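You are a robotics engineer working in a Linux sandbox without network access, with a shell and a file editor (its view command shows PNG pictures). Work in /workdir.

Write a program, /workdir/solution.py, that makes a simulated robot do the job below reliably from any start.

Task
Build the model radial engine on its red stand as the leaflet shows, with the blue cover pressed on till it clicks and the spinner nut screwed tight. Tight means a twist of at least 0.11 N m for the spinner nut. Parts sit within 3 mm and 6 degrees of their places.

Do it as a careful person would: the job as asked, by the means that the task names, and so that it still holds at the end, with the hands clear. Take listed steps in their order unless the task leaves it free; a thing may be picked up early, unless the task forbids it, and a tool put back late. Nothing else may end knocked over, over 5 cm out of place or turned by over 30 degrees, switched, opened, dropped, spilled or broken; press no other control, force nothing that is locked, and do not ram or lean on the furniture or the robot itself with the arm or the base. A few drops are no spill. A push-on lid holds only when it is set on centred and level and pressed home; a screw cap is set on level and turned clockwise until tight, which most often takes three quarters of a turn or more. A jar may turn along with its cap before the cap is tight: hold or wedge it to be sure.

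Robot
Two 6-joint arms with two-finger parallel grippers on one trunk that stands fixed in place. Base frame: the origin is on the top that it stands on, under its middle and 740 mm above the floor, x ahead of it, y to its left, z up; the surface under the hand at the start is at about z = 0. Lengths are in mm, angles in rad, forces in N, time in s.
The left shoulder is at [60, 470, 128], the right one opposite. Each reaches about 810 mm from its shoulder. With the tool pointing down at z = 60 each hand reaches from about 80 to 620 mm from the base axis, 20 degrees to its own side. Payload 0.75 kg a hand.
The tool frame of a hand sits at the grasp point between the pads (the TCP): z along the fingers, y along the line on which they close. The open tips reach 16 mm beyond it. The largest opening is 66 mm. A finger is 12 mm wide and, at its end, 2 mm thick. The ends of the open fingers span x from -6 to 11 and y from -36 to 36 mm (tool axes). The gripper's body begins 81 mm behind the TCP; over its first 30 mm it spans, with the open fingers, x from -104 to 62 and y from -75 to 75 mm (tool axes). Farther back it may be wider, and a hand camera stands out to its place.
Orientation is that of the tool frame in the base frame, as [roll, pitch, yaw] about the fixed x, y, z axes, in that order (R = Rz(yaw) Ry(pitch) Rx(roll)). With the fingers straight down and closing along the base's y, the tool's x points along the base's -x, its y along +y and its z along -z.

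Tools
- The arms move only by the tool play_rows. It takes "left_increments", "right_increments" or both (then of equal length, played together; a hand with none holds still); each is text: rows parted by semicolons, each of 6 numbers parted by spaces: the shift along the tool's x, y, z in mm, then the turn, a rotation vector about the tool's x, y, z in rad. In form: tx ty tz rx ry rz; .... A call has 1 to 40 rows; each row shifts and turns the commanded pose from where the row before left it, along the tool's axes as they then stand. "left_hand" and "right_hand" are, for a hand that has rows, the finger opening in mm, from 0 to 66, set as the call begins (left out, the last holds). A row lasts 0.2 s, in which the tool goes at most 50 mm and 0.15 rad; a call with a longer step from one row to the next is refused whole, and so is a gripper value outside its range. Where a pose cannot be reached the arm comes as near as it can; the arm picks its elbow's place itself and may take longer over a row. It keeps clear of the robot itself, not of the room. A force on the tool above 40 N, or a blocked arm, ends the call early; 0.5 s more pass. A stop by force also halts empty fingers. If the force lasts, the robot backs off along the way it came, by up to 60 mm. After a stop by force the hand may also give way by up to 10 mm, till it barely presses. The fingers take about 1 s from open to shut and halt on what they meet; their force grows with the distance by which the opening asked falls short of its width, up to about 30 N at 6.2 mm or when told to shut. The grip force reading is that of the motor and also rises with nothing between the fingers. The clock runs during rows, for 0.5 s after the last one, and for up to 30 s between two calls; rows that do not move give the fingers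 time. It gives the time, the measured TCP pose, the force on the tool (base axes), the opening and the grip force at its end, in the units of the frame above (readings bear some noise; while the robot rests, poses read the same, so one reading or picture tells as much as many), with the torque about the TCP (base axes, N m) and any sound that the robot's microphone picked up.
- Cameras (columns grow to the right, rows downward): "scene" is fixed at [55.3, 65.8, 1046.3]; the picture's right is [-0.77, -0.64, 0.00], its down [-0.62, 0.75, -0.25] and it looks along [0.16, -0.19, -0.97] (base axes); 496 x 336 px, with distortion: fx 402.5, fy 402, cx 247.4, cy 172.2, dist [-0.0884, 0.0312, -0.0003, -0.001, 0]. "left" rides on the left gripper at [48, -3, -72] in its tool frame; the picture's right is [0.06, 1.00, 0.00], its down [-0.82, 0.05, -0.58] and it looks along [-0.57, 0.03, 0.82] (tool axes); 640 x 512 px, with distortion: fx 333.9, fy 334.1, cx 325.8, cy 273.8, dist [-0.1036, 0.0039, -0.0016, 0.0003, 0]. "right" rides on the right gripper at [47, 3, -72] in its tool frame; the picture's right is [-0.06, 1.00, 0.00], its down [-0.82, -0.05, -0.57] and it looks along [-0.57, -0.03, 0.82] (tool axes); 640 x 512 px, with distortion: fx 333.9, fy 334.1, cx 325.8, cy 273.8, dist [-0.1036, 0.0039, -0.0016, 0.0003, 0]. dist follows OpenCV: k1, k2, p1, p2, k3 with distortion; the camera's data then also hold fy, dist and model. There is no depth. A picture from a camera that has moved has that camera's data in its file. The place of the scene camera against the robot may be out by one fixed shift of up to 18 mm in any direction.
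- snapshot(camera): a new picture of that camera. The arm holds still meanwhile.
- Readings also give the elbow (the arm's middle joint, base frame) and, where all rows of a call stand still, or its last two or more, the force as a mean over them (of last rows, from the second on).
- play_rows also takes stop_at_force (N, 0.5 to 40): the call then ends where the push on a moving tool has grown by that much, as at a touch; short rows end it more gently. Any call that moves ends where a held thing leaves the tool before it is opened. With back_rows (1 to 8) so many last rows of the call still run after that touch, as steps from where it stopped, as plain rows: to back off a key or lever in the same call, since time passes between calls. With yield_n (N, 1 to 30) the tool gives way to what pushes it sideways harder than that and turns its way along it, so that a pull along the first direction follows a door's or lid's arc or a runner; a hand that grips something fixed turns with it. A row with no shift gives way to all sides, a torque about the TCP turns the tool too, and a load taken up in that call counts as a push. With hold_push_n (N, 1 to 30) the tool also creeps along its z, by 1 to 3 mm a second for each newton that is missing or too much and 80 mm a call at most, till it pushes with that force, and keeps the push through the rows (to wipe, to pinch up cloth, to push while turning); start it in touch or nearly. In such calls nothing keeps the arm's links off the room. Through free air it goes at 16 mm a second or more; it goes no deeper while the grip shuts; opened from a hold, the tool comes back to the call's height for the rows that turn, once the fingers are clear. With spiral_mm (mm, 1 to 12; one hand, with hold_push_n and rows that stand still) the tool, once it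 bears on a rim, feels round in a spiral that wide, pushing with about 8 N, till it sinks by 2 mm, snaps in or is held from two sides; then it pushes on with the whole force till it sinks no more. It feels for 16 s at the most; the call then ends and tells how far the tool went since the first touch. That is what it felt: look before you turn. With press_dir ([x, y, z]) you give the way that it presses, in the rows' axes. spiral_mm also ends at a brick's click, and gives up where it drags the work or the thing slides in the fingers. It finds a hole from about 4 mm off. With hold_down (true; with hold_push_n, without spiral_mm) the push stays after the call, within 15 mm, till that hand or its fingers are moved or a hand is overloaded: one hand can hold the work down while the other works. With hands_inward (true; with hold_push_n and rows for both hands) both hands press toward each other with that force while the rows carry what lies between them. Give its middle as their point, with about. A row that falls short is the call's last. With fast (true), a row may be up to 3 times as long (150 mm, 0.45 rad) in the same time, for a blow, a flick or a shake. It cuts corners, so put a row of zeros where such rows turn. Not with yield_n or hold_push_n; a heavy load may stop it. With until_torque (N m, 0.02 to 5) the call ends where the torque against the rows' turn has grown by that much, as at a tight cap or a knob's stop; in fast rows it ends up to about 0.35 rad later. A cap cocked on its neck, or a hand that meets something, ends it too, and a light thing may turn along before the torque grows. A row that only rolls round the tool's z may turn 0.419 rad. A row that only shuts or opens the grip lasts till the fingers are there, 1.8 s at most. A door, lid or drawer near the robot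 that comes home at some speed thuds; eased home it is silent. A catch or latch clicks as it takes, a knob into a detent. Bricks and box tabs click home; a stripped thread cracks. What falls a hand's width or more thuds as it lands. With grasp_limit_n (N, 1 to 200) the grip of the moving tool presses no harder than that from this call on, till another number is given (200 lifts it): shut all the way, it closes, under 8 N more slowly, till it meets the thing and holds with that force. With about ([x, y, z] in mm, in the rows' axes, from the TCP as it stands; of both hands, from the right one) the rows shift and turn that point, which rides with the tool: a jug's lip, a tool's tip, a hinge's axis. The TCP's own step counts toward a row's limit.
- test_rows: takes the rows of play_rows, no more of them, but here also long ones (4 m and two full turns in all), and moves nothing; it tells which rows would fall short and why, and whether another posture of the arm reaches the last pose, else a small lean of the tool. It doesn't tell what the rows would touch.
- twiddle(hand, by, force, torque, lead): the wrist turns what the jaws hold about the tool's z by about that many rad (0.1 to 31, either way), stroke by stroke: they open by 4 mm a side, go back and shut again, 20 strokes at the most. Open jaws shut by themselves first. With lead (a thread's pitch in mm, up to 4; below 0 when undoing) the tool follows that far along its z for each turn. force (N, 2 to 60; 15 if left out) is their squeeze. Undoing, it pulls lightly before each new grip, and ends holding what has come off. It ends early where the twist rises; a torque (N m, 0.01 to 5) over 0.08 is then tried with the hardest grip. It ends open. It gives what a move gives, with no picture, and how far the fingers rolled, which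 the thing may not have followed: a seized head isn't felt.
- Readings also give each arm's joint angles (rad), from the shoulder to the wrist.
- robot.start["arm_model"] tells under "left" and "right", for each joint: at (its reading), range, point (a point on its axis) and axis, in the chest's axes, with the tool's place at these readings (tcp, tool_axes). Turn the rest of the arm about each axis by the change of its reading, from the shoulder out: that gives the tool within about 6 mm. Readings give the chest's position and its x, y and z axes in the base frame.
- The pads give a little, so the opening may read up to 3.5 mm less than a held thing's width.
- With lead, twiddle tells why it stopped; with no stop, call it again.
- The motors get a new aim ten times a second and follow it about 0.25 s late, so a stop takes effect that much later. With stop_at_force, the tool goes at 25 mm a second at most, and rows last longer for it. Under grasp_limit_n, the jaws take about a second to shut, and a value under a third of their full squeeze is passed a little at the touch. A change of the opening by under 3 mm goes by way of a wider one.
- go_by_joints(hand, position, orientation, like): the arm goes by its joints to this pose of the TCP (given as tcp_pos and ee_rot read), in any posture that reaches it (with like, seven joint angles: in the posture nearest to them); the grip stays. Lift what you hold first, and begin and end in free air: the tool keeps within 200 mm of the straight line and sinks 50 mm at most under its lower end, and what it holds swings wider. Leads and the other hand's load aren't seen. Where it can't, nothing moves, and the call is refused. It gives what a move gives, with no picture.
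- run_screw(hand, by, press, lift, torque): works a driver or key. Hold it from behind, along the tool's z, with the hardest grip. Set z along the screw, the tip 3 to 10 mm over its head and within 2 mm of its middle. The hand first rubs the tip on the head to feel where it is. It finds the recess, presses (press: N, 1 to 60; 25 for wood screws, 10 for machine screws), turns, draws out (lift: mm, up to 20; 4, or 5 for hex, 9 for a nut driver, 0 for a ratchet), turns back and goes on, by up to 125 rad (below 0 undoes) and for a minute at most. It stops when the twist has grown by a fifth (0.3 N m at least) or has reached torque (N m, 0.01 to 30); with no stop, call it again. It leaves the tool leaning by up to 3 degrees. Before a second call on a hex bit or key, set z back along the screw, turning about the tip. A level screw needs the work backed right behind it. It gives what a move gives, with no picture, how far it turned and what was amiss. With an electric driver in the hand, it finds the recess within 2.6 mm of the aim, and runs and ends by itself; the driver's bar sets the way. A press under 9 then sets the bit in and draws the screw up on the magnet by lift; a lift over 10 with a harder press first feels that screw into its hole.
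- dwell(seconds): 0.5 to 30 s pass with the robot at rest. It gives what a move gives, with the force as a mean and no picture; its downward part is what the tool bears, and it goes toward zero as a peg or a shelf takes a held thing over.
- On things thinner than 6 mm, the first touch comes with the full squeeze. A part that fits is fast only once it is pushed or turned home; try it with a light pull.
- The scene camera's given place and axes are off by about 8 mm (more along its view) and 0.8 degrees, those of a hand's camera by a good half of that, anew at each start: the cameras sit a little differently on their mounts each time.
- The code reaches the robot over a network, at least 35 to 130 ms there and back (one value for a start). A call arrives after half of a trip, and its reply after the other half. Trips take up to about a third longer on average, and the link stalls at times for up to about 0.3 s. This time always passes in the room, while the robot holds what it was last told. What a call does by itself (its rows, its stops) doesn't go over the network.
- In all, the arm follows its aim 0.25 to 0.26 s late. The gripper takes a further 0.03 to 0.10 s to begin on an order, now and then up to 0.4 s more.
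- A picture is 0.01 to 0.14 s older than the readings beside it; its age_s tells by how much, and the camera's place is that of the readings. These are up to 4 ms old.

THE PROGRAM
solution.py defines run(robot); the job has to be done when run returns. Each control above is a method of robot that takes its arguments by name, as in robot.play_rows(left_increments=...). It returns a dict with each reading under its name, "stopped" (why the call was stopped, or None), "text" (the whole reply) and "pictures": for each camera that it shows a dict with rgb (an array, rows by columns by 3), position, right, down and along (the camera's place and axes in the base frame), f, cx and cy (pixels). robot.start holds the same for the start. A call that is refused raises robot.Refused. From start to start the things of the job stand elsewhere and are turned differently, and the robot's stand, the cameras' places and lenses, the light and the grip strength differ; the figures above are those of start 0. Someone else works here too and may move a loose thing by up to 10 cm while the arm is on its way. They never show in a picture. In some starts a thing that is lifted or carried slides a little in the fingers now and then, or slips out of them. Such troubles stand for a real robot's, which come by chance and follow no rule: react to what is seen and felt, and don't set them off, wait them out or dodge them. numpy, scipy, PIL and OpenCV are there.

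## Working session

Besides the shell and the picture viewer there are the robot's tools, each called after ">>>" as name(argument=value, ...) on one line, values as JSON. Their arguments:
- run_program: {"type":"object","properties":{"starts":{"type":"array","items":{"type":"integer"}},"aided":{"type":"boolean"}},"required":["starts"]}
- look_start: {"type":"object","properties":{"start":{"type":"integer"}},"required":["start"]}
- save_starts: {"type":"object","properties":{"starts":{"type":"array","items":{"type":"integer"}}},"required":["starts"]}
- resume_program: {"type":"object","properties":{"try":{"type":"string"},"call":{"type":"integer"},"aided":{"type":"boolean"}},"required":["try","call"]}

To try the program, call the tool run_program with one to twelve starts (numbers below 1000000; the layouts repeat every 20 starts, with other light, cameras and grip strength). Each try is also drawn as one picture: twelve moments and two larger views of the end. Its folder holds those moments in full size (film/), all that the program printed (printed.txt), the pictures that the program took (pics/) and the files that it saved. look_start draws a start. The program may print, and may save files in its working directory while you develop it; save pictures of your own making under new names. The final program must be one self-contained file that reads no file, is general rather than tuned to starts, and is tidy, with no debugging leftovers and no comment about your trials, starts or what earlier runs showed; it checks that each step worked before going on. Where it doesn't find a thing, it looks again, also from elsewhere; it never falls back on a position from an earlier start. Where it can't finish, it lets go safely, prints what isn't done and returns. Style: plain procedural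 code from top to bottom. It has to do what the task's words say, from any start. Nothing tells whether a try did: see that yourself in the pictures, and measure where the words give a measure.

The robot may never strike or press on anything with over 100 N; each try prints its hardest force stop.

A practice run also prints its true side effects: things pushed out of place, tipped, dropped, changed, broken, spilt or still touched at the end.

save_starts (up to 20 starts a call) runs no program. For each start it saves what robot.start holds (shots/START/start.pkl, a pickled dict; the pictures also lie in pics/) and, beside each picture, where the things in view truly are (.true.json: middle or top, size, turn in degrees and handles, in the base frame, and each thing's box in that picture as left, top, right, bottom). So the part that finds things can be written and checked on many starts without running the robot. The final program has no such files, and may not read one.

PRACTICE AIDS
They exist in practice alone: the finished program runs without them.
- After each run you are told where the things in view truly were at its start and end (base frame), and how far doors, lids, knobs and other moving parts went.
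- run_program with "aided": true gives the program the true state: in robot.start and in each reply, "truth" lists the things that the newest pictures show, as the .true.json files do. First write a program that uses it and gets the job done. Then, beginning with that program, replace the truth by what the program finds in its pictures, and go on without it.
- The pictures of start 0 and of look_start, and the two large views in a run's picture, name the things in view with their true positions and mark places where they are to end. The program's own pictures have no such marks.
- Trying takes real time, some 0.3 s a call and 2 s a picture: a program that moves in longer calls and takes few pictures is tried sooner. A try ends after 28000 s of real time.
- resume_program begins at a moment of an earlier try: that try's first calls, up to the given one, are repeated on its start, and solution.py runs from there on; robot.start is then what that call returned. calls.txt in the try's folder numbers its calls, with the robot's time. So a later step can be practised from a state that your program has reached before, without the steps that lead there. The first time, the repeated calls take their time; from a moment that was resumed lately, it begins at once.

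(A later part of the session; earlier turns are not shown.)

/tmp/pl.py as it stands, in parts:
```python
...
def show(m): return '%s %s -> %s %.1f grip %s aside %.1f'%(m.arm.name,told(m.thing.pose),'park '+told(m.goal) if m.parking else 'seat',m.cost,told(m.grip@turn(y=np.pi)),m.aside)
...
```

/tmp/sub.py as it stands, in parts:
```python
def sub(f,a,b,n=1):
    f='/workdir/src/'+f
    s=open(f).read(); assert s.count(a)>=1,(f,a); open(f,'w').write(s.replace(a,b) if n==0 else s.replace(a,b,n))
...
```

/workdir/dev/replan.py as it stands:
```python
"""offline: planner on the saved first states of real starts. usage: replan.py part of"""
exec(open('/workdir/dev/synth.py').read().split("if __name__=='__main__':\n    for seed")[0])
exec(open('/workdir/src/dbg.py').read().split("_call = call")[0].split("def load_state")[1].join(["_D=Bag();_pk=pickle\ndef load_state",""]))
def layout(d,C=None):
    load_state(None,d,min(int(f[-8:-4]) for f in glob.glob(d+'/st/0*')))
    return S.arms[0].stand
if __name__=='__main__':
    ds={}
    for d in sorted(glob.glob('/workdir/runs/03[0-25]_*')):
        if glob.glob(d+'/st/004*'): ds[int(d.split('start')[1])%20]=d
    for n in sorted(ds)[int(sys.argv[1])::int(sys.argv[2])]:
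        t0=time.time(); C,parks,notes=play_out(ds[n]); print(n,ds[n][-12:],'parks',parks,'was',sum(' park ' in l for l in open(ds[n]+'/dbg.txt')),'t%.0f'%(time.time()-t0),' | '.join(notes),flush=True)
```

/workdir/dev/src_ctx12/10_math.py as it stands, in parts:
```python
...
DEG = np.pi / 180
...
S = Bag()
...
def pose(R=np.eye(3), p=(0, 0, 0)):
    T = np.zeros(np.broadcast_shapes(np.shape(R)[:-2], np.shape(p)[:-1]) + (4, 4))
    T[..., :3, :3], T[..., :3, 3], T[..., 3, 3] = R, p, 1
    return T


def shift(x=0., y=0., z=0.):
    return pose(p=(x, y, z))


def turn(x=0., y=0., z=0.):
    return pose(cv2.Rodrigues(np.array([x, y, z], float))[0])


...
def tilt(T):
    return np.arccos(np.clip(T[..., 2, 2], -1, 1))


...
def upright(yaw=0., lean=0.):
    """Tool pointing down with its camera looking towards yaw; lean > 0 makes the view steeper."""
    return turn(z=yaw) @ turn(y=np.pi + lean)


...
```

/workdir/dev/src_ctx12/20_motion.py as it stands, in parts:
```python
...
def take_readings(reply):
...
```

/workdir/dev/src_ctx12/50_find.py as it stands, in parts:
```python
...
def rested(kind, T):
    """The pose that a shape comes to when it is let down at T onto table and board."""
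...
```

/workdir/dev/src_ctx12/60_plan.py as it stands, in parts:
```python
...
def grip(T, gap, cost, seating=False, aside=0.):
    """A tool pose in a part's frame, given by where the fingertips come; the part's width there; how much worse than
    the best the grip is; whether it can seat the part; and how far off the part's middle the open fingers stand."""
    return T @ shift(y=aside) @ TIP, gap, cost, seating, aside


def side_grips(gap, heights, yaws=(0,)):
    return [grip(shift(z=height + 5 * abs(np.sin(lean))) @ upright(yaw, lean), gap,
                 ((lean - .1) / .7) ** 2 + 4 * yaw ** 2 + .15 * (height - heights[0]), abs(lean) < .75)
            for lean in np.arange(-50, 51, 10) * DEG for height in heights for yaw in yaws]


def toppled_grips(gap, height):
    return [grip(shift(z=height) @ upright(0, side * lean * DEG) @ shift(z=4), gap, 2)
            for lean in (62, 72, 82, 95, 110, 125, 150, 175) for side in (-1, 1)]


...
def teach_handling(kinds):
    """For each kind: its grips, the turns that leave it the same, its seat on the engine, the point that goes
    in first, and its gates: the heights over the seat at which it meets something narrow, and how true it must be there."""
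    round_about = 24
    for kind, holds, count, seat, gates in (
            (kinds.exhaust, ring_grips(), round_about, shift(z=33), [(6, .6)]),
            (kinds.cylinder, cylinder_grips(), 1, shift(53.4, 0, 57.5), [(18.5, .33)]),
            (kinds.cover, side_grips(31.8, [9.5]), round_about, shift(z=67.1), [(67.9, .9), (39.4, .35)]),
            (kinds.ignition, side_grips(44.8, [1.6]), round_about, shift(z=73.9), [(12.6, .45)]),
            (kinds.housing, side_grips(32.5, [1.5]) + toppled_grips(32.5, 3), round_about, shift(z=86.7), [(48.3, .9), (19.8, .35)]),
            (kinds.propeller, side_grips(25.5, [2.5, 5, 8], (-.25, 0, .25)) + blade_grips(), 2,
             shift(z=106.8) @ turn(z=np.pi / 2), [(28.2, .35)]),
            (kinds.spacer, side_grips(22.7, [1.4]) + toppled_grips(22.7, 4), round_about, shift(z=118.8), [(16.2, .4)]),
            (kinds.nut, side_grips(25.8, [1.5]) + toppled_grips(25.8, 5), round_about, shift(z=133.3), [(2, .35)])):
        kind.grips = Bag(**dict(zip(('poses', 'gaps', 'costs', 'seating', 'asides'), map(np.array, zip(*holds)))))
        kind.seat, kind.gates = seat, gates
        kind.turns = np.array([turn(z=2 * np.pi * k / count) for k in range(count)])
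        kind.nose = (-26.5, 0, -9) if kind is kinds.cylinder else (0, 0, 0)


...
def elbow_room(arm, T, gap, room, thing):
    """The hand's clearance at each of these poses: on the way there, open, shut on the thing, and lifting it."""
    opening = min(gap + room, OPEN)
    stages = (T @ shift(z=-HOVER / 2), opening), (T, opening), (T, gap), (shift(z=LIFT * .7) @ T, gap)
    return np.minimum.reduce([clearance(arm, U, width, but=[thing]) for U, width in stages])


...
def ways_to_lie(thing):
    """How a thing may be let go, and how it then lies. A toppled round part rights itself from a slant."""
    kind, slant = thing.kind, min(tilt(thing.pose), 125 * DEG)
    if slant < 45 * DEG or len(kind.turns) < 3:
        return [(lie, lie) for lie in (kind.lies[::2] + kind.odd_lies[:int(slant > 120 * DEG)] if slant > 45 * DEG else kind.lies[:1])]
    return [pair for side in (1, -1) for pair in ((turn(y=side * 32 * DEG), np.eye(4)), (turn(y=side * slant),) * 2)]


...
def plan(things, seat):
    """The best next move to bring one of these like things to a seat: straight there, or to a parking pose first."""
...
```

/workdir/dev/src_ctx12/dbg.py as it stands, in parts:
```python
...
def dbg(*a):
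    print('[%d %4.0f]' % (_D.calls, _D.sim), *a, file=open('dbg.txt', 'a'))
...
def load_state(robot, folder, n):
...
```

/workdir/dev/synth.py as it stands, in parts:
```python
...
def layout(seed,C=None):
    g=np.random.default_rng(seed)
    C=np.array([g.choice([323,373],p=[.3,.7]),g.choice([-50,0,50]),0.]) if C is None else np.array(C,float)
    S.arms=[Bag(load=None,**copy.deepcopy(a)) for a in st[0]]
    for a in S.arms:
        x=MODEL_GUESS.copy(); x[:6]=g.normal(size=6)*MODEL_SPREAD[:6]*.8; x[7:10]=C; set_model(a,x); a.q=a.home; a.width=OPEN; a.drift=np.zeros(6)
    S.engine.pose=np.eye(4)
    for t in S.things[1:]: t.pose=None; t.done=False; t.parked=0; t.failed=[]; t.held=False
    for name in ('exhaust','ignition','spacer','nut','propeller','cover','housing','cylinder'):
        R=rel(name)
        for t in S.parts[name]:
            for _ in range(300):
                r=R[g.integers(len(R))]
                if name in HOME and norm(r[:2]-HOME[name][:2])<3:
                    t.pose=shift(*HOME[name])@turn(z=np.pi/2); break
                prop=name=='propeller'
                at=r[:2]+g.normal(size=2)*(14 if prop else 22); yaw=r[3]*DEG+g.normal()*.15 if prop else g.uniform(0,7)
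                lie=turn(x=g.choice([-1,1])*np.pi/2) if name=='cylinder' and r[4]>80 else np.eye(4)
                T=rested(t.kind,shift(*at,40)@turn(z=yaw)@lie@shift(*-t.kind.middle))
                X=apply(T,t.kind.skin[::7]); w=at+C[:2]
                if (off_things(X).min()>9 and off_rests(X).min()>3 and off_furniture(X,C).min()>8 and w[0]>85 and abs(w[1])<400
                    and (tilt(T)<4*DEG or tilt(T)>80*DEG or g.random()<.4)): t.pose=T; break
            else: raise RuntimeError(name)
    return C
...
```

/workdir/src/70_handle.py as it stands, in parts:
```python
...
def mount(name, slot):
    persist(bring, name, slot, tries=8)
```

```bash
cd /workdir; cat src/15_shapes.py | sed -n 1,175p
```

```text
# ---------------------------------------------------------------- shapes

SECTOR = 2 * np.pi / 7
SHAFT_TOP = 135.
FAR = 14.


def solid(corners, triangles, distance, paint, T=np.eye(4)):
    """A piece of a shape: its mesh, wound outwards, its signed distance and its colour."""
    return Bag(corners=apply(T, corners), triangles=np.array(triangles), paint=paint,
               distance=lambda X: distance(apply(inv(T), X)))


def hull(corners, paint, T=np.eye(4)):
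    corners = np.array(corners, float)
    convex = ConvexHull(corners)
    planes, triangles = convex.equations, convex.simplices
    a, b, c = corners[triangles.T]
    inwards = np.sum(np.cross(b - a, c - a) * planes[:, :3], 1) < 0
    triangles = np.where(inwards[:, None], triangles[:, ::-1], triangles)
    return solid(corners, triangles, lambda X: (X @ planes[:, :3].T + planes[:, 3]).max(-1), paint, T)


def prism(outline, low, high, paint, T=np.eye(4)):
    return hull([(x, y, z) for x, y, *_ in outline for z in (low, high)], paint, T)


def box(xs, ys, zs, paint, T=np.eye(4)):
    return prism([(x, y) for x in xs for y in ys], *zs, paint, T)


def lathe(profile, paint, T=np.eye(4)):
    """A body turned about z; its profile of (r, z) runs anticlockwise."""
    a = np.array(profile, float)
    b = np.roll(a, -1, 0)
    n = int(np.clip(12 * np.sqrt(a[:, 0].max()), 16, 80))
    i, j = [m.ravel() for m in np.mgrid[:len(a), :n]]
    quads = np.c_[i * n + j, i * n + (j + 1) % n, (i + 1) % len(a) * n + (j + 1) % n, (i + 1) % len(a) * n + j]

    def distance(X):
        p = np.stack([np.hypot(X[..., 0], X[..., 1]) + 1e-6, X[..., 2]], -1)
        nearest, inside = np.inf, False
        for c, d in zip(a, b - a):
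            e = p - c
            if c[0] or d[0]:
                nearest = np.minimum(nearest, norm(e - np.clip(e @ d / (d @ d), 0, 1)[..., None] * d))
            inside = inside ^ (((e[..., 1] >= 0) != (e[..., 1] >= d[1])) & ((e[..., 0] * d[1] - e[..., 1] * d[0]) * d[1] < 0))
        return np.where(inside, -nearest, nearest)

    return solid(np.vstack([circle(r, z, n) for r, z in a]), np.vstack([quads[:, :3], quads[:, [0, 2, 3]]]), distance, paint, T)


def tube(inner, outer, low, high, paint, T=np.eye(4)):
    return lathe([(inner, low), (outer, low), (outer, high), (inner, high)], paint, T)


def rod(a, b, radius, paint):
    d = np.array(b, float) - a
    return tube(0, radius, 0, norm(d), paint, shift(*a) @ turn(z=np.arctan2(d[1], d[0])) @ turn(y=np.arccos(unit(d)[2])))


def spread(weights, count):
    """count indices, spread evenly over the weights, and how far into its own weight each one lies."""
    total = np.cumsum(weights)
    at = (np.arange(count) + .5) * total[-1] / count
    index = np.searchsorted(total, at)
    return index, (total[index] - at) / weights[index]


def skin_and_edges(piece, density):
    """Points on the faces (point, normal) and on the edges (point, direction, both faces' normals)."""
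    a, b, c = piece.corners[piece.triangles.T]
    area = norm(np.cross(b - a, c - a)) / 2
    normals, real = unit(np.cross(b - a, c - a)), np.nonzero(area > 1e-6)[0]
    i, u = spread(area, int(area.sum() * density) + 8)
    u, v = np.sqrt(u)[:, None], (np.arange(len(i)) * .618034 % 1)[:, None]
    skin = np.stack([a[i] + u * ((1 - v) * (b - a)[i] + v * (c - a)[i]), normals[i]], 1)
    owner = {(t[k], t[k - 1]): f for f, t in zip(real, piece.triangles[real].tolist()) for k in range(3)}
    m, n, f, g = np.array([(m, n, f, owner[n, m]) for (m, n), f in owner.items()
                           if m < n and (n, m) in owner and normals[f] @ normals[owner[n, m]] < .9999]).T
    d = piece.corners[n] - piece.corners[m]
    i, u = spread(norm(d), int(norm(d).sum() * np.sqrt(density)) + 8)
    return skin, np.stack([piece.corners[m[i]] + u[:, None] * d[i], unit(d[i]), normals[f[i]], normals[g[i]]], 1)


def shape(pieces, density=.6, headings=1, **facts):
    """Pieces joined: points on the faces and edges that lie bare, and a grid of signed distances."""
    corners = np.vstack([p.corners for p in pieces])
    low = np.floor(corners.min(0) - FAR)
    field = np.full(np.int32(corners.max(0) + FAR + 2 - low), FAR, np.float32)
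    for p in pieces:
        cells = tuple(slice(int(a), int(b)) for a, b in zip(p.corners.min(0) - FAR - low, p.corners.max(0) + FAR + 1 - low))
        field[cells] = np.minimum(field[cells], p.distance(np.moveaxis(np.mgrid[cells], 0, -1) + low))

    skins, edges, paints = [], [], []
    for piece in pieces:
        def bare(X):
            return np.min([p.distance(X) for p in pieces if p is not piece] + [np.ones(len(X))], 0) > .02

        skin, edge = skin_and_edges(piece, density)
        X, _, a, b = np.moveaxis(edge, 1, 0)
        X, aside = X + .1 * unit(a + b), .3 * unit(a - b) * (np.sum(a * b, 1) < .9)[:, None]
        skins.append(skin[bare(skin[:, 0] + .3 * skin[:, 1])])
        edges.append(edge[bare(X + aside) & bare(X - aside)])
        paints += [piece.paint] * len(skins[-1])
    skin, normals = np.moveaxis(np.vstack(skins), 1, 0)
    return Bag(field=field, low=low, skin=skin, normals=normals, paints=np.array(paints), edges=np.vstack(edges),
               corners=corners[ConvexHull(corners).vertices], radius=norm(corners).max(), middle=(corners.min(0) + corners.max(0)) / 2,
               headings=headings, **facts)


def distance_to(kind, X):
    """Signed distance from points in a shape's own frame to that shape, FAR at the most."""
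    return map_coordinates(kind.field, np.moveaxis(X - kind.low, -1, 0), order=1, cval=FAR)


def cylinder_pieces():
    pieces = [box((-28.6, -24.4), (-8, 8), (-9, 8.8), 'steel'), box((-24.6, -17.9), (-5.1, 5.1), (-9, 8.8), 'steel'),
              tube(0, 11.5, -18.1, 10.6, 'black', turn(y=np.pi / 2)), box((10.6, 22.4), (-12.2, 12.2), (-12, 11.6), 'steel')]
    for s in (-1, 1):
        pieces += [box((18.9, 28), (4 * s, 10.5 * s), (5.6, 16), 'black'), rod((-17.7, 3 * s, 13.4), (21, 7.5 * s, 15), .8, 'steel')]
    return pieces


def crankcase_pieces():
    pieces = [lathe([(0, 11), (70, 11), (70, 20), (67, 23), (0, 23)], 'red'), tube(0, 33, 43, 48, 'steel'), tube(0, 20, 23, 43, 'black'),
              prism(circle(24.3 / np.cos(SECTOR / 2), 0, 7), 47, 67, 'steel', turn(z=SECTOR / 2)),
              tube(0, 5, 66, 106, 'steel'), tube(0, 3, 105, SHAFT_TOP, 'steel')]
    for k in range(7):
        pieces.append(prism([(24, 9), (31.9, 9), (29.8, 14.4), (26.9, 19.3), (22, 13.1)], 47, 67, 'steel', turn(z=k * SECTOR)))
        pieces += [box((30, 32.5), (6 * s, 9.2 * s), (47, 67), 'steel', turn(z=k * SECTOR)) for s in (-1, 1)]
    for k in (.5, 2.5, 4.5, 5.5):
        pieces += [box((43, 63), (-4, 4), (22, 33), 'black', turn(z=k * SECTOR)), box((43, 50), (-4, 4), (22, 44), 'black', turn(z=k * SECTOR))]
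    return pieces


def propeller_pieces():
    stations = [(10, 5.6, 4.8, 35), (22, 6.3, 4.3, 35), (36, 9.2, 3.4, 30), (52, 11.6, 2.8, 24), (72, 12.8, 2.3, 19),
                (98, 11.6, 1.8, 14), (115, 8.9, 1.5, 12), (127, 5.5, 1.1, 11), (135, 1, .5, 10)]
    sections = [apply(shift(x, 0, 6) @ turn(x=pitch * DEG) @ turn(y=np.pi / 2), circle(1, 0, 12) * [thick, wide, 0])
                for x, wide, thick, pitch in stations]
    return [tube(3.6, 12.9, 0, 12, 'wood')] + [hull(np.vstack(pair), 'wood', turn(z=a)) for pair in zip(sections, sections[1:]) for a in (0, np.pi)]


def make_kinds():
    """The kit. Round parts have their origin in the middle of their underside."""
    level, flipped = [np.eye(4)], [turn(x=np.pi)]
    on_side = [turn(z=a * DEG) @ turn(y=np.pi / 2) for a in range(0, 360, 30)]
    rolls = [[turn(z=a) @ turn(x=roll * DEG) for a in (0, np.pi)] for roll in (0, 90, -90, 180)]
    cover = [(5.3, 0), (31.9, 0), (31.9, 6.8), (15.9, 7), (15.9, 18.6), (14.9, 19.6), (5.3, 19.6)]
    housing = [(5.2, 0), (16.7, 0), (16.4, 5), (15.3, 10), (13.05, 14.7), (10.1, 18.4), (5.2, 18.4)]
    nut = [(0, 0), (12.8, 0), (12.8, 10.2), (11.3, 10.2), (10.8, 13), (9.2, 17.5), (5.5, 21.8), (2, 23.7), (0, 24)]
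    kinds = Bag(
        fingertips=shape([hull((FINGER[:2].reshape(-1, 3) + [0, 33, 0]) * [1, side, 1], 'black') for side in (-1, 1)], name='fingertips'),
        crankcase=shape(crankcase_pieces(), .4, name='crankcase'),
        exhaust=shape([lathe(circle(5, 0, 20)[:, :2] + [56.5, 5], 'copper')], .3, name='exhaust ring', lies=level, odd_lies=[]),
        cylinder=shape(cylinder_pieces(), name='finned cylinder', headings=12, lies=sum(rolls[:3], []),
                       odd_lies=rolls[3] + [turn(z=a * DEG) @ turn(y=-np.pi / 2) for a in range(0, 360, 30)]),
        cover=shape([lathe(cover, 'blue')], name='blue cover', lies=level, odd_lies=flipped),
        ignition=shape([tube(16.9, 22.4, 0, 9.5, 'brass')], name='ignition ring', lies=level, odd_lies=[]),
        housing=shape([lathe(housing, 'steel')], name='gear housing', lies=level, odd_lies=flipped + on_side),
        propeller=shape(propeller_pieces(), .3, name='wooden propeller', headings=45, lies=level, odd_lies=[]),
        spacer=shape([lathe([(3.6, 0), (11.45, 0), (11.4, 8), (3.6, 8)], 'black')], name='hub spacer', lies=level, odd_lies=on_side[:6]),
        nut=shape([lathe(nut, 'brass')], name='spinner nut', lies=level, odd_lies=on_side))
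    kinds.housing.paints[np.abs(kinds.housing.normals[:, 2]) < .9] = 'shiny'
    return kinds


FINGERTIP, PADS = np.array([3.1, 0, 16]), np.array([3., 0, 10])
FINGER = np.array([[(x, y, z) for x in xs for y in ys] for xs, ys, z in (
    ((-1.9, 8.1), (.2, 1.8), 16), ((-9.3, 13.5), (1.8, 11.4), -9), ((-24, 24), (4, 28), -50), ((-30, 30), (5, 40), -81))], float)
BODY = np.array([((-45, 30), (-75, 75), (-111, -81)), ((30, 64), (-22, 22), (-110, -76)),
                 ((-120, -45), (-32, 32), (-145, -92)), ((-45, 45), (-40, 40), (-240, -111))], float)
```

```bash
cd /workdir; cat /tmp/r0.txt | tail -3; cat >> dev/replan.py <<'E'
E
python3 - <<'E'
p='/workdir/dev/replan.py'; s=open(p).read()
s=s.replace("    return S.arms[0].stand","    for t in S.things[1:]:\n        if t.pose is None: print('not found at first:',t.kind.name); t.pose=shift(-100,0,30); t.pose=rested(t.kind,t.pose)\n    return S.arms[0].stand")
s=s.replace("for n in sorted(ds)[int(sys.argv[1])::int(sys.argv[2])]:","for n in map(int,sys.argv[1:]):")
open(p,'w').write(s)
E
(./py replan.py 15 17 > /tmp/r0.txt 2>&1 &) ; timeout 570 ./py replan.py 19 18 16 > /tmp/r1.txt 2>&1; cat /tmp/r0.txt /tmp/r1.txt | cut -c1-250; cat src/50_find.py
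```

```text
10 030_start150 parks 0 was 0 t41 
12 035_start212 parks 1 was 4 t43 
14 035_start214 parks 1 was 4 t47 
not found at first: wooden propeller
15 035_start215 parks 3 was 5 t69 
17 035_start217 parks 2 was 5 t61 
16 035_start216 parks 3 was 3 t66 
18 035_start218 parks 2 was 5 t76 
19 035_start219 parks 0 was 1 t72 drag
18 035_start218 parks 2 was 5 t65 
16 035_start216 parks 3 was 3 t44 


# ---------------------------------------------------------------- finding the parts

MAT_COLOUR = np.float32([62, 95, 76])
COLOURS = dict(  # log of red over green, of blue over green and of brightness: middle, then spread
    mat=[(-.41, -.22, 4.2), (.07, .05, .4)], table=[(.15, -.29, 4.95), (.04, .05, .35)], blue=[(-.15, .12, 4.6), (.08, .06, .5)],
    grey=[(.02, -.04, 4.8), (.05, .06, .45)], black=[(.03, -.08, 3.3), (.12, .1, .45)], brass=[(.15, -1.2, 4.2), (.17, .4, .8)],
    orange=[(.46, -.48, 4.5), (.08, .15, .35)], red=[(.55, -.08, 4.1), (.15, .06, .4)])
LOOKS = dict(steel=dict(grey=1, black=.6, table=.1, mat=.1), shiny=dict(grey=1, black=.8, table=.8, mat=.8), black=dict(black=1, grey=.75),
             blue=dict(blue=1, grey=.2), red=dict(red=1),
             brass=dict(brass=1, grey=.25, orange=.2), copper=dict(orange=1, red=.3), wood=dict(orange=1, brass=.3, red=.2))


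def develop(arm, pic):
    """Even out the camera's colour cast by the mat's green, and name the colour of each pixel."""
    pic.tones = cv2.GaussianBlur(np.float32(pic.rgb), (0, 0), .6) * np.float32(MAT_COLOUR / arm.green)
    del pic.rgb
    r, g, b = cv2.split(np.log(cv2.GaussianBlur(pic.tones, (0, 0), .7) + 3))
    features = r - g, b - g, (r + g + b) / 3
    cost = [3.5 * np.log1p(sum(((f - m) / s) ** 2 for f, m, s in zip(features, *colour)) / 4) + np.log(np.prod(colour[1])).item()
            for colour in COLOURS.values()]
    pic.names = np.uint8(np.where(pic.free > 0, np.argmin(cost, 0), len(COLOURS)))


def colour_at(pic, X):
    """The index into COLOURS of what shows at each point; one beyond the last where nothing does."""
    u, v = np.moveaxis(np.int32(project(pic, X) + 1.5) - 1, -1, 0)
    rows, columns = pic.names.shape
    inside = (u >= 0) & (u < columns) & (v >= 0) & (v < rows)
    return np.where(inside, pic.names[v * inside, u * inside], len(COLOURS))


def likeness(paints, unseen):
    return np.array([[LOOKS[paint].get(name, 0) for name in COLOURS] + [unseen] for paint in paints], np.float32)


def colour_match(kind, T, pictures, count=150):
    """For each pose in T: how much of the shape's face has its own colours in the pictures."""
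    pick = slice(0, None, len(kind.skin) // count + 1)
    X, normals = apply(T, kind.skin[pick]), kind.normals[pick] @ np.swapaxes(T[..., :3, :3], -1, -2)
    table, total, weights = likeness(kind.paints[pick], .3), 0, 0
    for pic in pictures:
        to, names = pic.camera[:3, 3] - X, colour_at(pic, X)
        weight = np.maximum(np.sum(normals * to, -1), 0) / norm(to) ** 3 * np.where(names < len(COLOURS), 1, .3)
        total, weights = total + np.sum(weight * table[np.arange(len(table)), names], -1), weights + weight.sum(-1)
    return total / weights


def ground_height(X):
    return np.where(off_board(X) < 0, MAT, 0.)


def rested(kind, T):
    """The pose that a shape comes to when it is let down at T onto table and board."""
    points = np.vstack([kind.skin[::len(kind.skin) // 200 + 1], kind.corners]) - kind.middle
    T = T @ shift(*kind.middle)
    tips = np.c_[np.zeros((9, 3)), np.vstack([np.zeros(3), circle(2.5 * DEG, 0, 8)])]
    for _ in range(18):
        options = nudged(T, tips)
        X = apply(options, points)
        options[:, 2, 3] += (ground_height(X) - X[..., 2]).max(1)
        best = np.argmin(options[:, 2, 3] + .05 * (np.arange(9) > 0))
        T = options[best]
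        if best == 0:
            break
    return T @ shift(*-kind.middle)


def best_views(pictures, X, count=3):
    """The pictures that show the points X best."""
    def merit(pic):
        to = pic.camera[:3, 3] - X.mean(0)
        return np.mean(colour_at(pic, X) < len(COLOURS)) ** 2 * unit(to)[2] / norm(to)

    ranked = sorted(pictures, key=merit, reverse=True)[:count]
    return [pic for pic in ranked if merit(pic) > max(.4 * merit(ranked[0]), 5e-4)]


def spots_for(kind, pictures, places, cell=2.):
    """Where the pictures, laid flat, show a patch of this kind's colour and outline: position and heading, best first."""
    low, high = places.min(0) - kind.radius, places.max(0) + kind.radius
    X = np.stack(np.meshgrid(np.arange(low[0], high[0], cell), np.arange(low[1], high[1], cell), [0.], indexing='ij'), -1)[:, :, 0]
    plain = kind.paints != 'shiny'
    top = kind.skin[plain & (kind.normals[:, 2] > .5)]
    X[..., 2] = ground_height(X) * 1.3 + np.median(top[:, 2]) - kind.skin[:, 2].min()
    table, total, weights = likeness(set(kind.paints[plain]), 0).max(0), 0, 1e-6
    for pic in pictures:
        to, names = pic.camera[:3, 3] - X, colour_at(pic, X)
        weight = (names < len(COLOURS)) * unit(to)[..., 2] ** 4 / norm(to) ** 2 * 1e5
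        total, weights = total + weight * table[names], weights + weight
    flat = np.float32(total / (weights + .03))
    half, headings, scores = int(kind.radius / cell) + 6, np.arange(kind.headings) * np.pi / kind.headings, []
    for angle in headings:
        patch = np.zeros((2 * half + 1,) * 2, np.uint8)
        patch[tuple(np.int32(apply(turn(z=angle), kind.skin[plain & (kind.normals[:, 2] > -.5)] - kind.middle)[:, :2] / cell + half + .5).T)] = 1
        patch = cv2.morphologyEx(patch, cv2.MORPH_CLOSE, np.ones((2, 2)))
        halo = cv2.dilate(patch, np.ones((11, 11))) - cv2.dilate(patch, np.ones((3, 3)))
        scores.append(cv2.filter2D(flat, -1, patch / patch.sum() - halo / halo.sum()))
    score = np.max(scores, 0)
    peaks = np.argwhere((score == cv2.dilate(score, np.ones((13, 13)))) & (score > .1))
    spots = [Bag(at=X[i, j], heading=headings[np.argmax([s[i, j] for s in scores])], score=score[i, j]) for i, j in peaks]
    return sorted((s for s in spots if norm(places[:, :2] - s.at[:2]).min() < 30), key=lambda s: -s.score)


def levelled(kind, T):
    """T laid flat if it nearly is, and on the ground if it nearly is; also whether it lies flat."""
    ups = np.array([T[:3, :3] @ lie[2, :3] for lie in kind.lies + kind.odd_lies])
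    up = ups[np.argmax(ups[:, 2])]
    flat = up[2] > np.cos(6 * DEG)
    if flat:
        T = nudged(T @ shift(*kind.middle), np.r_[0, 0, 0, np.cross(up, UP)]) @ shift(*-kind.middle)
    X = apply(T, np.vstack([kind.skin, kind.corners]))
    gap = above_ground(X).min()
    return shift(z=-gap * (abs(gap) < 3.5)) @ T, flat


def judged(thing, T, pictures, prior, stages=(7, 4, 2.5)):
    fit = fit_shape(thing, T, pictures, prior, stages)
    fit.colour = colour_match(thing.kind, fit.pose, pictures, 400)
    fit.score = fit.match * fit.colour ** .5
    fit.good = fit.match > (.33 if {'shiny', 'brass'} & set(thing.kind.paints) else .42) and fit.colour > .42
    return fit


def pose_at(thing, spot, pictures, lies):
    """The best fit of a thing near a spot, whichever way it lies."""
    kind, fits = thing.kind, []
    for lie in lies:
        T = shift(*spot.at) @ turn(z=spot.heading) @ lie @ shift(*-kind.middle)
        for size in (1, .4):
            T = rested(kind, T)
            jolts = RANDOM.normal(size=(200, 6)) * [4, 4, 0, 0, 0, 5 / kind.radius] * size
            jolts[:, 2] = RANDOM.choice([0, 7], 200) * (off_board(spot.at) < 0)
            options = nudged(T, jolts)
            T = options[np.argsort(colour_match(kind, options, pictures))[-8:]].mean(0)
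            T[:3, :3] = Rotation.from_matrix(T[:3, :3]).as_matrix()
        sway = 12 if kind.headings > 1 else 6
        fit = judged(thing, T, pictures, near(T, 4, (sway, sway, 10)))
        sunk = -above_ground(apply(fit.pose, kind.corners)).min()
        fit.score -= .02 * max(sunk - 2, 0) + .01 * max(-sunk - 10, 0)
        fits.append(fit)
    return max(fits, key=lambda fit: fit.score)


def blank_engine(pic):
    """Take the colours of the engine and its parts out of a picture, lest they pass for a loose part's."""
    for thing in S.things:
        if thing.pose is not None and on_stand(thing):
            X = apply(thing.pose, thing.kind.skin)
            X = X[(X[:, 2] > STAND_TOP + 20) & (apply(inv(pic.camera), X)[:, 2] > 30)]
            if len(X):
                cv2.fillConvexPoly(pic.names, cv2.convexHull(np.int32(project(pic, X))), len(COLOURS))


def find(things, pictures, places, odd=False):
    """Give poses to lost things of one kind, as far as the pictures show such things at places not yet taken."""
    kind, fits = things[0].kind, []
    core = circle(56.5 * (kind is S.kinds.exhaust), 0, 4)
    spots = [s for s in spots_for(kind, pictures, places)
             if off_furniture(s.at, S.arms[0].stand) > 3 and off_things(s.at + core).max() > 2 and norm(s.at[:2]) > 60]
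    for spot in spots[:len(things) + 3]:
        views = best_views(pictures, spot.at + kind.skin[::50] - kind.middle)
        if views and spot.score > .3:
            fit = pose_at(things[0], spot, views, kind.lies + kind.odd_lies * odd)
            dbg('  spot', kind.name, spot.at, '%.2f %.2f %.2f' % (spot.score, fit.match, fit.colour), told(fit.pose))  # DBG
            fits += [(fit.score * spot.score, fit.pose)] * int(fit.good)
    things = list(things)
    for _, T in sorted(fits, key=lambda fit: -fit[0]):
        if things and np.mean(off_things(apply(T, kind.skin)) < -1) < .05:
            things.pop().pose = levelled(kind, T)[0]


def find_on_engine(thing, pictures):
    """Give a pose to a lost thing that has come to lie on the engine or against it, if the pictures show it there."""
    kind, count = thing.kind, 6000
    lies, centred = np.array(kind.lies + kind.odd_lies), shift(*-kind.middle)
    levers = norm(np.cross((kind.corners - kind.middle)[:, None], np.eye(3))).max(0)

    def jolted(T, mm):
        return T @ nudged(np.eye(4), RANDOM.normal(size=(len(T), 6)) * mm / np.r_[1, 1, 1, levers])

    reach = STAND_RADIUS + kind.radius / 3
    T = nudged(lies[RANDOM.integers(len(lies), size=count)], RANDOM.uniform(-np.pi, np.pi, (count, 1)) * np.eye(6)[5])
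    T = shift(z=65) @ nudged(T, RANDOM.uniform(-1, 1, (count, 6)) * [reach, reach, 45, .6, .6, 0])
    for mm in (8, 6, 4, 2.5, 1.5, 1):
        X = apply(T @ centred, kind.skin[::len(kind.skin) // 60])
        gaps, slant = off_things(X), np.arccos(np.clip((T[:, 2, :3] @ lies[:, 2, :3].T).max(1), -1, 1))
        merit = (colour_match(kind, T @ centred, pictures, 60) - .2 * slant - .01 * np.maximum(gaps.min(1) - 3, 0)
                 - 2 * np.mean(np.minimum(gaps, above_ground(X)) < -1, 1))
        best = T[np.argsort(-merit)[:200]]
        T = np.vstack([best, jolted(np.repeat(best, 10, 0), mm)])
    starts = best[:60:5] @ centred
    for _ in range(3):
        fit = max((judged(thing, U, pictures, near(U, 5, 15)) for U in starts), key=lambda fit: fit.score)
        starts = jolted(np.array([fit.pose @ inv(centred)] * 8), np.linspace(0, 4, 8)[:, None]) @ centred
    dbg('  on engine', kind.name, told(fit.pose), '%.2f %.2f' % (fit.match, fit.colour), truth_near(kind, fit.pose))  # DBG
    if fit.good and fit.score > .46 and np.mean(off_things(apply(fit.pose, kind.skin)) < -1) < .05:
        thing.pose = fit.pose


def edge_match(thing, T, pic, blur):
    """For each pose in T, all near the thing's own: how well its outline lies on edges that are within blur pixels."""
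    X, across = outline(thing.kind, apply(inv(thing.pose), pic.camera[:3, 3]), 90)
    shown = unobstructed(pic, apply(thing.pose, X), thing, S.things)
    if shown.sum() < 8:
        return np.ones(len(T))
    uv = project(pic, apply(T, X[shown]))
    step = blur * unit(project(pic, apply(T, (X + .1 * across)[shown])) - uv)
    inner, outer = sample(pic.tones, uv - step), sample(pic.tones, uv + step)
    change = norm(outer - inner) / ((inner + outer).mean(-1) / 2 + 20) * (np.minimum(inner, outer).max(-1) > 0)
    return np.mean(change / (change + .3), -1)


def refit(thing, pic, mm, degrees, axes=np.eye(4), pivot=None):
    """The best fit in one picture near the pose that the thing is thought to have. It may have shifted by about
    mm along the given axes, and turned by about degrees round a pivot in its own frame."""
    pivot = shift(*(thing.kind.middle if pivot is None else pivot))
    prior = near(thing.pose @ pivot, mm, degrees, axes)
    scale = np.r_[np.broadcast_to(mm, 3), np.broadcast_to(degrees, 3) * DEG]

    def jolted(d):
        return nudged(thing.pose @ pivot, ((d * scale).reshape(-1, 2, 3) @ axes[:3, :3].T).reshape(-1, 6)) @ inv(pivot)

    jolts = RANDOM.normal(size=(900, 6)) * RANDOM.uniform(.4, 1.6, (900, 1))
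    for blur, size in ((4, .35), (3, .2), (2, 0)):
        T = jolted(jolts)
        merit = edge_match(thing, T, pic, blur) * colour_match(thing.kind, T, [pic], 80) - .001 * norm(jolts) ** 2
        best = jolts[np.argsort(-merit)]
        jolts = np.vstack([best[:30], np.repeat(best[:30], 15, 0) + RANDOM.normal(size=(450, 6)) * size])
    starts = [np.zeros(6)]
    for d in best[:60]:
        if len(starts) < 5 and norm(np.array(starts) - d).min() > .8:
            starts.append(d)

    def best_fit(poses):
        fits = [judged(thing, T, [pic], lambda U: prior(U @ pivot), (5, 3.5, 2.5)) for T in poses]
        return max(fits, key=lambda fit: fit.score - .002 * np.sum(prior(fit.pose @ pivot) ** 2))

    fit = best_fit(jolted(np.array(starts)))
    if fit.points:
        per_mm = np.repeat([1, 1 / thing.kind.radius], 3)
        vague = np.linalg.eigh(fit.weight * np.outer(per_mm, per_mm))[1].T[:2] * per_mm
        fit = best_fit(nudged(fit.pose, np.array([(0, 0), (2, 0), (-2, 0), (0, 1.5), (0, -1.5)]) @ vague))
    return fit
```

```bash
cd /workdir; for s in 212 221; do grep -n -A14 "STATE cover" runs/035_start$s/dbg.txt | cut -c1-170; done; cat dev/xn.py; cat dev/xdrop.py; grep -n "STATE cover" -A12 runs/031_start153/dbg.txt | cut -c1-170
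```

```text
254:[524  971] STATE cover 0 cpu 120
255-[524  971] MOVE right blue cover (-219.5 -273.4 0.0 | 0.0 -0.0 2.4) seat 1.3 grip (5.8 0.0 25.6 | 0.0 10.0 0.0)
256-[528  982]    place blue cover (-220.0 -273.8 1.3 | -0.5 0.1 74.0) moved (-0.5 -0.4 1.3 | -0.5 0.1 -3.4) 0.60 0.94 T:+1 +1 -1 z10 y-69 t0 E0 3 -3
257-[533  989]    at grip [-0.65  0.47 -0.29]
258-[534  990]    shut 30.9 19.4
259-[538  995]    in hand  (0.1 -0.0 0.1 | 0.2 0.0 0.0) 0.60 0.86 [0.56 0.56 0.56] w 30.9 T:+1 +0 -1 z46 y-69 t1 E0 3 -3
260-[539 1000] INJECTED DROP blue cover 18 27 (-58.6 -47.4 153.1 | 5.0 3.0 169.9)
261-[541 1003] TROUBLE the blue cover slipped out of the fingers 
262-[544 1006]    engine (-0.2 2.8 -0.0 | -0.1 0.1 -2.9) 0.56 307 grid [ 0.65  0.4  -0.76  0.05  0.18 -0.05]
263-[544 1006]    ON blue cover (2.2 -1.5 0.2 | -3.6 -3.8 -0.8) 0.30 0.19 [0.13 0.06 0.08] T:-79 -108 -55 z22 y-70 t178 E0 3 -3
264-[550 1013]   spot blue cover [ -83.25 -104.39   21.21] 0.82 0.70 0.98 (-77.9 -105.4 31.0 | 178.0 -0.7 -1.4)
265-[550 1013] TROUBLE no hand can take the blue cover as it lies 
266-[559 1026]   spot blue cover [ -82.25 -105.39   21.21] 0.90 0.66 0.98 (-77.8 -105.6 31.4 | 178.2 -2.7 -0.4)
267-[559 1026] TROUBLE no hand can take the blue cover as it lies 
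268-[565 1033]   spot blue cover [ -76.25 -109.39   21.21] 0.94 0.63 0.99 (-77.8 -105.7 31.6 | 177.2 1.9 1.0)
186:[265  459] STATE cover 0 cpu 63
187-[265  459] MOVE left blue cover (-79.9 -136.1 17.9 | -0.0 0.0 7.8) seat 1.5 grip (5.8 0.0 25.6 | 0.0 10.0 0.0)
188-[268  471]    place blue cover (-80.0 -136.1 18.4 | -0.3 -0.1 81.7) moved (-0.0 0.0 0.5 | -0.3 -0.1 -1.1) 0.70 0.98 T:-0 +0 -0 z28 y-90 t0 E0 0 0
189-[273  477]    unsettled [-1.1   1.02 -2.82  0.27  0.72 -0.27]
190-[273  477]    at grip [ 1.37 -1.23 -2.62]
191-[274  479]    shut 30.4 29.4
192-[278  484]    in hand  (0.5 0.2 -0.5 | 0.0 -0.2 0.0) 0.63 0.92 [0.6 0.6 0.6] w 30.4 T:+0 +0 -1 z59 y-88 t0 E0 0 0
193-[279  486] INJECTED DROP blue cover 5 12 (-31.5 -72.3 113.5 | -0.8 -0.4 93.9)
194-[281  489] TROUBLE the blue cover slipped out of the fingers 
195-[284  492]    engine (0.3 -0.2 0.9 | -0.1 -0.1 0.1) 0.60 327 grid [ 0.5  -0.15 -0.07 -0.01  0.15  0.08]
196-[284  492]    ON blue cover (0.3 -2.2 1.5 | -6.5 -0.5 0.4) 0.29 0.20 [0.13 0.05 0.1 ] T:-83 -87 -58 z21 y-60 t180 E0 0 0
197-[293  509]   spot blue cover [-84.17 -93.19  21.21] 0.65 0.71 0.99 (-81.7 -88.5 31.3 | 179.3 -7.5 0.2)
198-[293  509] TROUBLE no hand can take the blue cover as it lies 
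199-[300  522]   spot blue cover [-82.35 -88.95  21.21] 0.95 0.71 0.99 (-81.8 -88.6 31.0 | -179.5 -1.5 -1.1)
200-[300  522] TROUBLE no hand can take the blue cover as it lies 
resume_from('032_start163', 580)
def _yaws(arm):
    call('snapshot', camera=arm.name)
    return [(t['yaw']) for n in ('spinner nut', 'crankcase', 'hub spacer', 'wooden propeller') for t in _D.truth if t['name'] == n]
def build():
    take_readings(S.robot.start)
    arm = nearer_arm()
    loaded = 0
    for stroke in range(5):
        height = nut_height(arm) - .7
        centre_on_nut(arm, max(height, NUT_HOME) + 1.5, -.8)
        set_grip(arm, 0, 4, grasp_limit_n=200)
        bear_down(arm, 4, GRIP_POINT)
        tw, hi = 0, 0
        while arm.aim[5] < .8 and hi < 26:
            roll_to(arm, arm.aim[5] + (.03 if hi else .12))
            tw = (arm.twist + STIFFNESS[5] * (arm.aim[5] - arm.q[5]) / 1000) / 2 - WRIST_DRAG
            hi += bool(hi) or tw > .07
            dbg('X q %.1f lag %.1f ft %.2f tw %.2f w %.1f sq %.1f' % (arm.q[5] / DEG, 1e3 * (arm.aim[5] - arm.q[5]), arm.twist, tw, arm.width, arm.squeeze), _yaws(arm) if hi else '')
            if hi in (6, 14):
                for k in range(12):
                    play(arm, [np.r_[arm.aim[:5], arm.aim[5] - .0025]], rest=2)
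                    dbg('   U q %.1f mrad lag %.1f ft %.2f' % (arm.q[5] * 1e3, 1e3 * (arm.aim[5] - arm.q[5]), arm.twist))
                roll_to(arm, arm.aim[5] + .03)
        relax(arm)
        set_grip(arm, NUT_OPENING, 2)
        dbg('X released', _yaws(arm))
        if hi >= 26: break
    glide(arm, round_shaft(arm, SHAFT_TOP + HOVER, arm.q[5]), 6)
    look(arm)
_follow = follow
_R = Bag(rng=None, n={})
def follow(arm, path, grip=None, rest=0, **options):
    if _R.rng is None: _R.rng = np.random.default_rng(int(abs(arm.q[0]) * 1e7) % 100003)
    who = __import__('sys')._getframe(1).f_code.co_name
    if arm.load and who == 'travel' and len(path) > 5 and not _R.n.get(id(arm.load)):
        if _R.rng.random() < (.08 if arm.load.kind is S.kinds.cylinder else .35):
            _R.n[id(arm.load)] = 1
            k = 1 + int(_R.rng.random() * (len(path) - 1))
            _follow(arm, path[:k], grip)
            dbg('INJECTED DROP', arm.load.kind.name, k, len(path), told(tool_at(arm) @ arm.load.in_hand))
            gap = arm.load.gap
            play(arm, between(arm, arm.aim, path[min(k + 2, len(path) - 1)] - lag_for(arm, arm.q, 0), 49, .148), gap + 9)
            set_grip(arm, 0, 5)
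            return _follow(arm, path[k:], grip, rest)
    return _follow(arm, path, grip, rest, **options)
202:[304  525] STATE cover 0 cpu 62
203-[304  525] MOVE left blue cover (-1.8 146.1 11.0 | 0.0 -0.0 4.9) seat 1.6 grip (8.4 0.0 25.2 | 0.0 20.0 0.0)
204-[307  533]    place blue cover (-1.7 146.5 13.0 | 2.9 0.4 -70.5) moved (0.1 0.4 2.0 | 2.9 0.4 -0.4) 0.66 0.90 T:-0 +0 +0 z23 y-76 t3 E0 0 0
205-[310  538]    at grip [0.15 0.21 0.1 ]
206-[311  540]    shut 30.2 33.1
207-[315  544]    in hand  (-0.2 0.4 -0.5 | -0.5 -0.1 -0.1) 0.57 0.80 [0.51 0.52 0.53] w 30.2 T:-0 -0 -0 z53 y-76 t3 E0 0 0
208-[316  549] INJECTED DROP blue cover 14 39 (4.4 101.9 144.6 | -3.3 -20.4 -22.2)
209-[318  552] TROUBLE the blue cover slipped out of the fingers 
210-[322  560]    engine (0.2 0.2 0.5 | 0.0 0.0 -0.2) 0.47 328 grid [ 0.06  0.14  0.08  0.08 -0.12 -0.02]
211-[322  560]    ON blue cover (-1.4 -2.4 0.9 | -5.1 3.4 -0.4) 0.30 0.19 [0.13 0.09 0.09] T:+27 +130 -57 z21 y-94 t180 E0 0 0
212-[338  585]   spot blue cover [ 29.84 126.01  21.21] 0.66 0.63 0.99 (26.4 128.9 31.2 | 179.8 -6.2 1.0)
213-[338  585] TROUBLE no hand can take the blue cover as it lies 
214-[347  600]   spot blue cover [ 26.84 124.01  21.21] 0.97 0.69 0.98 (26.8 128.7 30.5 | 178.8 -7.9 0.5)
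```

```bash
cd /workdir; cat > /tmp/e.py <<'E'
exec(open('/tmp/sub.py').read())
sub('60_plan.py','''def toppled_grips(gap, height):
    return [grip(shift(z=height) @ upright(0, side * lean * DEG) @ shift(z=4), gap, 2)
            for lean in (62, 72, 82, 95, 110, 125, 150, 175) for side in (-1, 1)]''','''def toppled_grips(gap, height, leans=(62, 72, 82, 95, 110, 125, 150, 175)):
    return [grip(shift(z=height) @ upright(0, side * lean * DEG) @ shift(z=4), gap, 2) for lean in leans for side in (-1, 1)]''')
sub('60_plan.py','''side_grips(31.8, [9.5]), round_about''','''side_grips(31.8, [9.5]) + toppled_grips(63.8, 2.5, (118, 122)), round_about''')
sub('60_plan.py','''    return [pair for side in (1, -1) for pair in''','''    if kind is S.kinds.cover:
        return [(turn(y=side * steep * DEG), np.eye(4)) for side in (1, -1) for steep in (66, 70)]
    return [pair for side in (1, -1) for pair in''')
sub('60_plan.py','''A toppled round part rights itself from a slant."""''','''A toppled round part rights itself from a slant, the flat cover from a steep one."""''')
sub('50_find.py','''    up = ups[np.argmax(ups[:, 2])]
    flat = up[2] > np.cos(6 * DEG)''','''    best = np.argmax(ups[:, 2])
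    up, flat = ups[best], ups[best, 2] > np.cos((6 if best < len(kind.lies) else 10) * DEG)''')
E
python3 /tmp/e.py; cat > /tmp/g.py <<'E'
exec(open('/tmp/pl.py').read().split("if __name__")[0])
for run,n,at in (('035_start212',524,(-77.9,-105.4)),('035_start221',265,(-81.7,-88.5)),('031_start153',304,(26.4,128.9)),('031_start153',304,(-200,100)),('031_start153',304,(-100,0)),('031_start153',304,(40,-110))):
    load_state(None,'/workdir/runs/'+run,n); print(run,at)
    th=S.parts['cover'][0]; th.pose=rested(th.kind,shift(*at,40)@turn(x=np.pi))
    m=plan([th],th.kind.seat); print(show(m))
    if np.isfinite(m.cost):
        T=th.pose@m.turn@m.grip; G=m.goal@m.grip
        print('  leans',180-tilt(T)/DEG,180-tilt(G)/DEG,'slant',tilt(m.goal)/DEG,'room',elbow_room(m.arm,np.array([T,G]),m.gap,12,th))
E
./py /tmp/g.py
```

```text
035_start212 (-77.9, -105.4)
right (-77.9 -105.4 30.6 | 180.0 0.0 0.0) -> park (-140.0 -60.0 40.9 | 71.7 -41.4 102.4) 6.2 grip (9.1 0.0 -5.9 | 0.0 118.0 0.0) aside 0.0
  leans 62.000000000000014 48.0 slant 70.0 room [3.87 6.99]
035_start221 (-81.7, -88.5)
left (-81.7 -88.5 30.6 | 180.0 0.0 0.0) -> park (-140.0 150.0 40.9 | 0.0 -70.0 0.0) 7.3 grip (9.1 0.0 -5.9 | 0.0 118.0 0.0) aside 0.0
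  leans 62.000000000000014 48.0 slant 70.0 room [1.93 5.23]
031_start153 (26.4, 128.9)
left (26.4 128.9 30.6 | 180.0 0.0 0.0) -> park (-110.0 90.0 40.9 | -88.2 -23.6 -125.9) 6.8 grip (9.1 0.0 -5.9 | 0.0 118.0 0.0) aside 0.0
  leans 62.00000000000004 48.0 slant 70.0 room [4.16 7.98]
031_start153 (-200, 100)
left (-200.0 100.0 19.6 | 180.0 0.0 0.0) -> park (-110.0 90.0 40.9 | -88.2 -23.6 -125.9) 6.7 grip (9.1 0.0 -5.9 | 0.0 118.0 0.0) aside 0.0
  leans 62.000000000000014 48.0 slant 70.0 room [3.2  7.98]
031_start153 (-100, 0)
right (-100.0 0.0 30.6 | 180.0 0.0 0.0) -> park (-110.0 90.0 40.9 | -88.2 -23.6 -125.9) 6.2 grip (9.1 0.0 -5.9 | 0.0 118.0 0.0) aside 0.0
  leans 62.000000000000014 48.0 slant 70.0 room [4.42 7.98]
031_start153 (40, -110)
right (40.0 -110.0 30.6 | 180.0 0.0 0.0) -> park (-110.0 90.0 40.9 | -88.2 -23.6 -125.9) 6.8 grip (9.1 0.0 -5.9 | 0.0 118.0 0.0) aside 0.0
  leans 62.000000000000014 48.0 slant 70.0 room [3.   7.98]
```

```bash
cd /workdir; python3 - <<'E'
exec(open('/tmp/sub.py').read())
sub('60_plan.py','''[(turn(y=side * steep * DEG), np.eye(4)) for side in (1, -1) for steep in (66, 70)]''','''[(turn(y=side * 67 * DEG), np.eye(4)) for side in (1, -1)]''')
E
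./py /tmp/g.py; cat > dev/xf.py <<'E'
def _flipped():
    take_readings(S.robot.start)
    for arm in S.arms:
        arm.aim, arm.aim_known = arm.q.copy(), False
    th = S.parts['cover'][0]
    th.pose, th.last = None, np.array(_AT)
def build():
    mount('cover', 0)
    dbg('COVER', S.parts['cover'][0].done, S.cover_fast)
E
(cat dev/xf.py; echo "_AT = (-78., -105, 30); resume_from('035_start212', 524, _flipped)") > dev/xf1.py; ./build.sh ../dev/xf1.py; sed -n 543,547p runs/035_start212/calls.txt | cut -c1-100
```

```text
035_start212 (-77.9, -105.4)
left (-77.9 -105.4 30.6 | 180.0 0.0 0.0) -> seat inf grip (-10.3 0.0 26.0 | 0.0 -50.0 0.0) aside 0.0
035_start221 (-81.7, -88.5)
left (-81.7 -88.5 30.6 | 180.0 0.0 0.0) -> seat inf grip (-10.3 0.0 26.0 | 0.0 -50.0 0.0) aside 0.0
031_start153 (26.4, 128.9)
left (26.4 128.9 30.6 | 180.0 0.0 0.0) -> seat inf grip (-10.3 0.0 26.0 | 0.0 -50.0 0.0) aside 0.0
031_start153 (-200, 100)
left (-200.0 100.0 19.6 | 180.0 0.0 0.0) -> seat inf grip (-10.3 0.0 26.0 | 0.0 -50.0 0.0) aside 0.0
031_start153 (-100, 0)
left (-100.0 0.0 30.6 | 180.0 0.0 0.0) -> seat inf grip (-10.3 0.0 26.0 | 0.0 -50.0 0.0) aside 0.0
031_start153 (40, -110)
left (40.0 -110.0 30.6 | 180.0 0.0 0.0) -> seat inf grip (-10.3 0.0 26.0 | 0.0 -50.0 0.0) aside 0.0
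2336 ../solution.py
543 1006.0 s dwell
544 1006.0 s snapshot
545 1008.6 s play_rows
546 1009.6 s dwell
547 1009.7 s snapshot
```

```bash
cd /workdir; python3 - <<'E'
exec(open('/tmp/sub.py').read())
sub('60_plan.py','side * 67 * DEG','side * 69 * DEG')
E
./py /tmp/g.py | grep -v "^0"; ./build.sh ../dev/xf1.py
```

```text
right (-77.9 -105.4 30.6 | 180.0 0.0 0.0) -> park (-140.0 -60.0 40.7 | 70.7 -40.8 102.9) 6.3 grip (9.1 0.0 -5.9 | 0.0 118.0 0.0) aside 0.0
  leans 62.000000000000014 48.99999999999997 slant 69.0 room [3.87 6.54]
left (-81.7 -88.5 30.6 | 180.0 0.0 0.0) -> park (-140.0 120.0 40.7 | -70.7 -40.8 -102.9) 7.4 grip (9.1 0.0 -5.9 | 0.0 118.0 0.0) aside 0.0
  leans 62.000000000000014 48.99999999999997 slant 69.0 room [1.93 4.75]
left (26.4 128.9 30.6 | 180.0 0.0 0.0) -> park (-110.0 90.0 40.7 | -87.0 -23.3 -126.6) 6.9 grip (9.1 0.0 -5.9 | 0.0 118.0 0.0) aside 0.0
  leans 62.00000000000004 48.99999999999997 slant 69.0 room [4.16 7.24]
left (-200.0 100.0 19.6 | 180.0 0.0 0.0) -> park (-110.0 90.0 40.7 | -87.0 -23.3 -126.6) 6.7 grip (9.1 0.0 -5.9 | 0.0 118.0 0.0) aside 0.0
  leans 62.000000000000014 48.99999999999997 slant 69.0 room [3.2  7.24]
right (-100.0 0.0 30.6 | 180.0 0.0 0.0) -> park (-110.0 90.0 40.7 | -87.0 -23.3 -126.6) 6.2 grip (9.1 0.0 -5.9 | 0.0 118.0 0.0) aside 0.0
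  leans 62.000000000000014 48.99999999999997 slant 69.0 room [4.42 7.24]
right (40.0 -110.0 30.6 | 180.0 0.0 0.0) -> park (-110.0 90.0 40.7 | -87.0 -23.3 -126.6) 6.8 grip (9.1 0.0 -5.9 | 0.0 118.0 0.0) aside 0.0
  leans 62.000000000000014 48.99999999999997 slant 69.0 room [3.   7.24]
2336 ../solution.py
```

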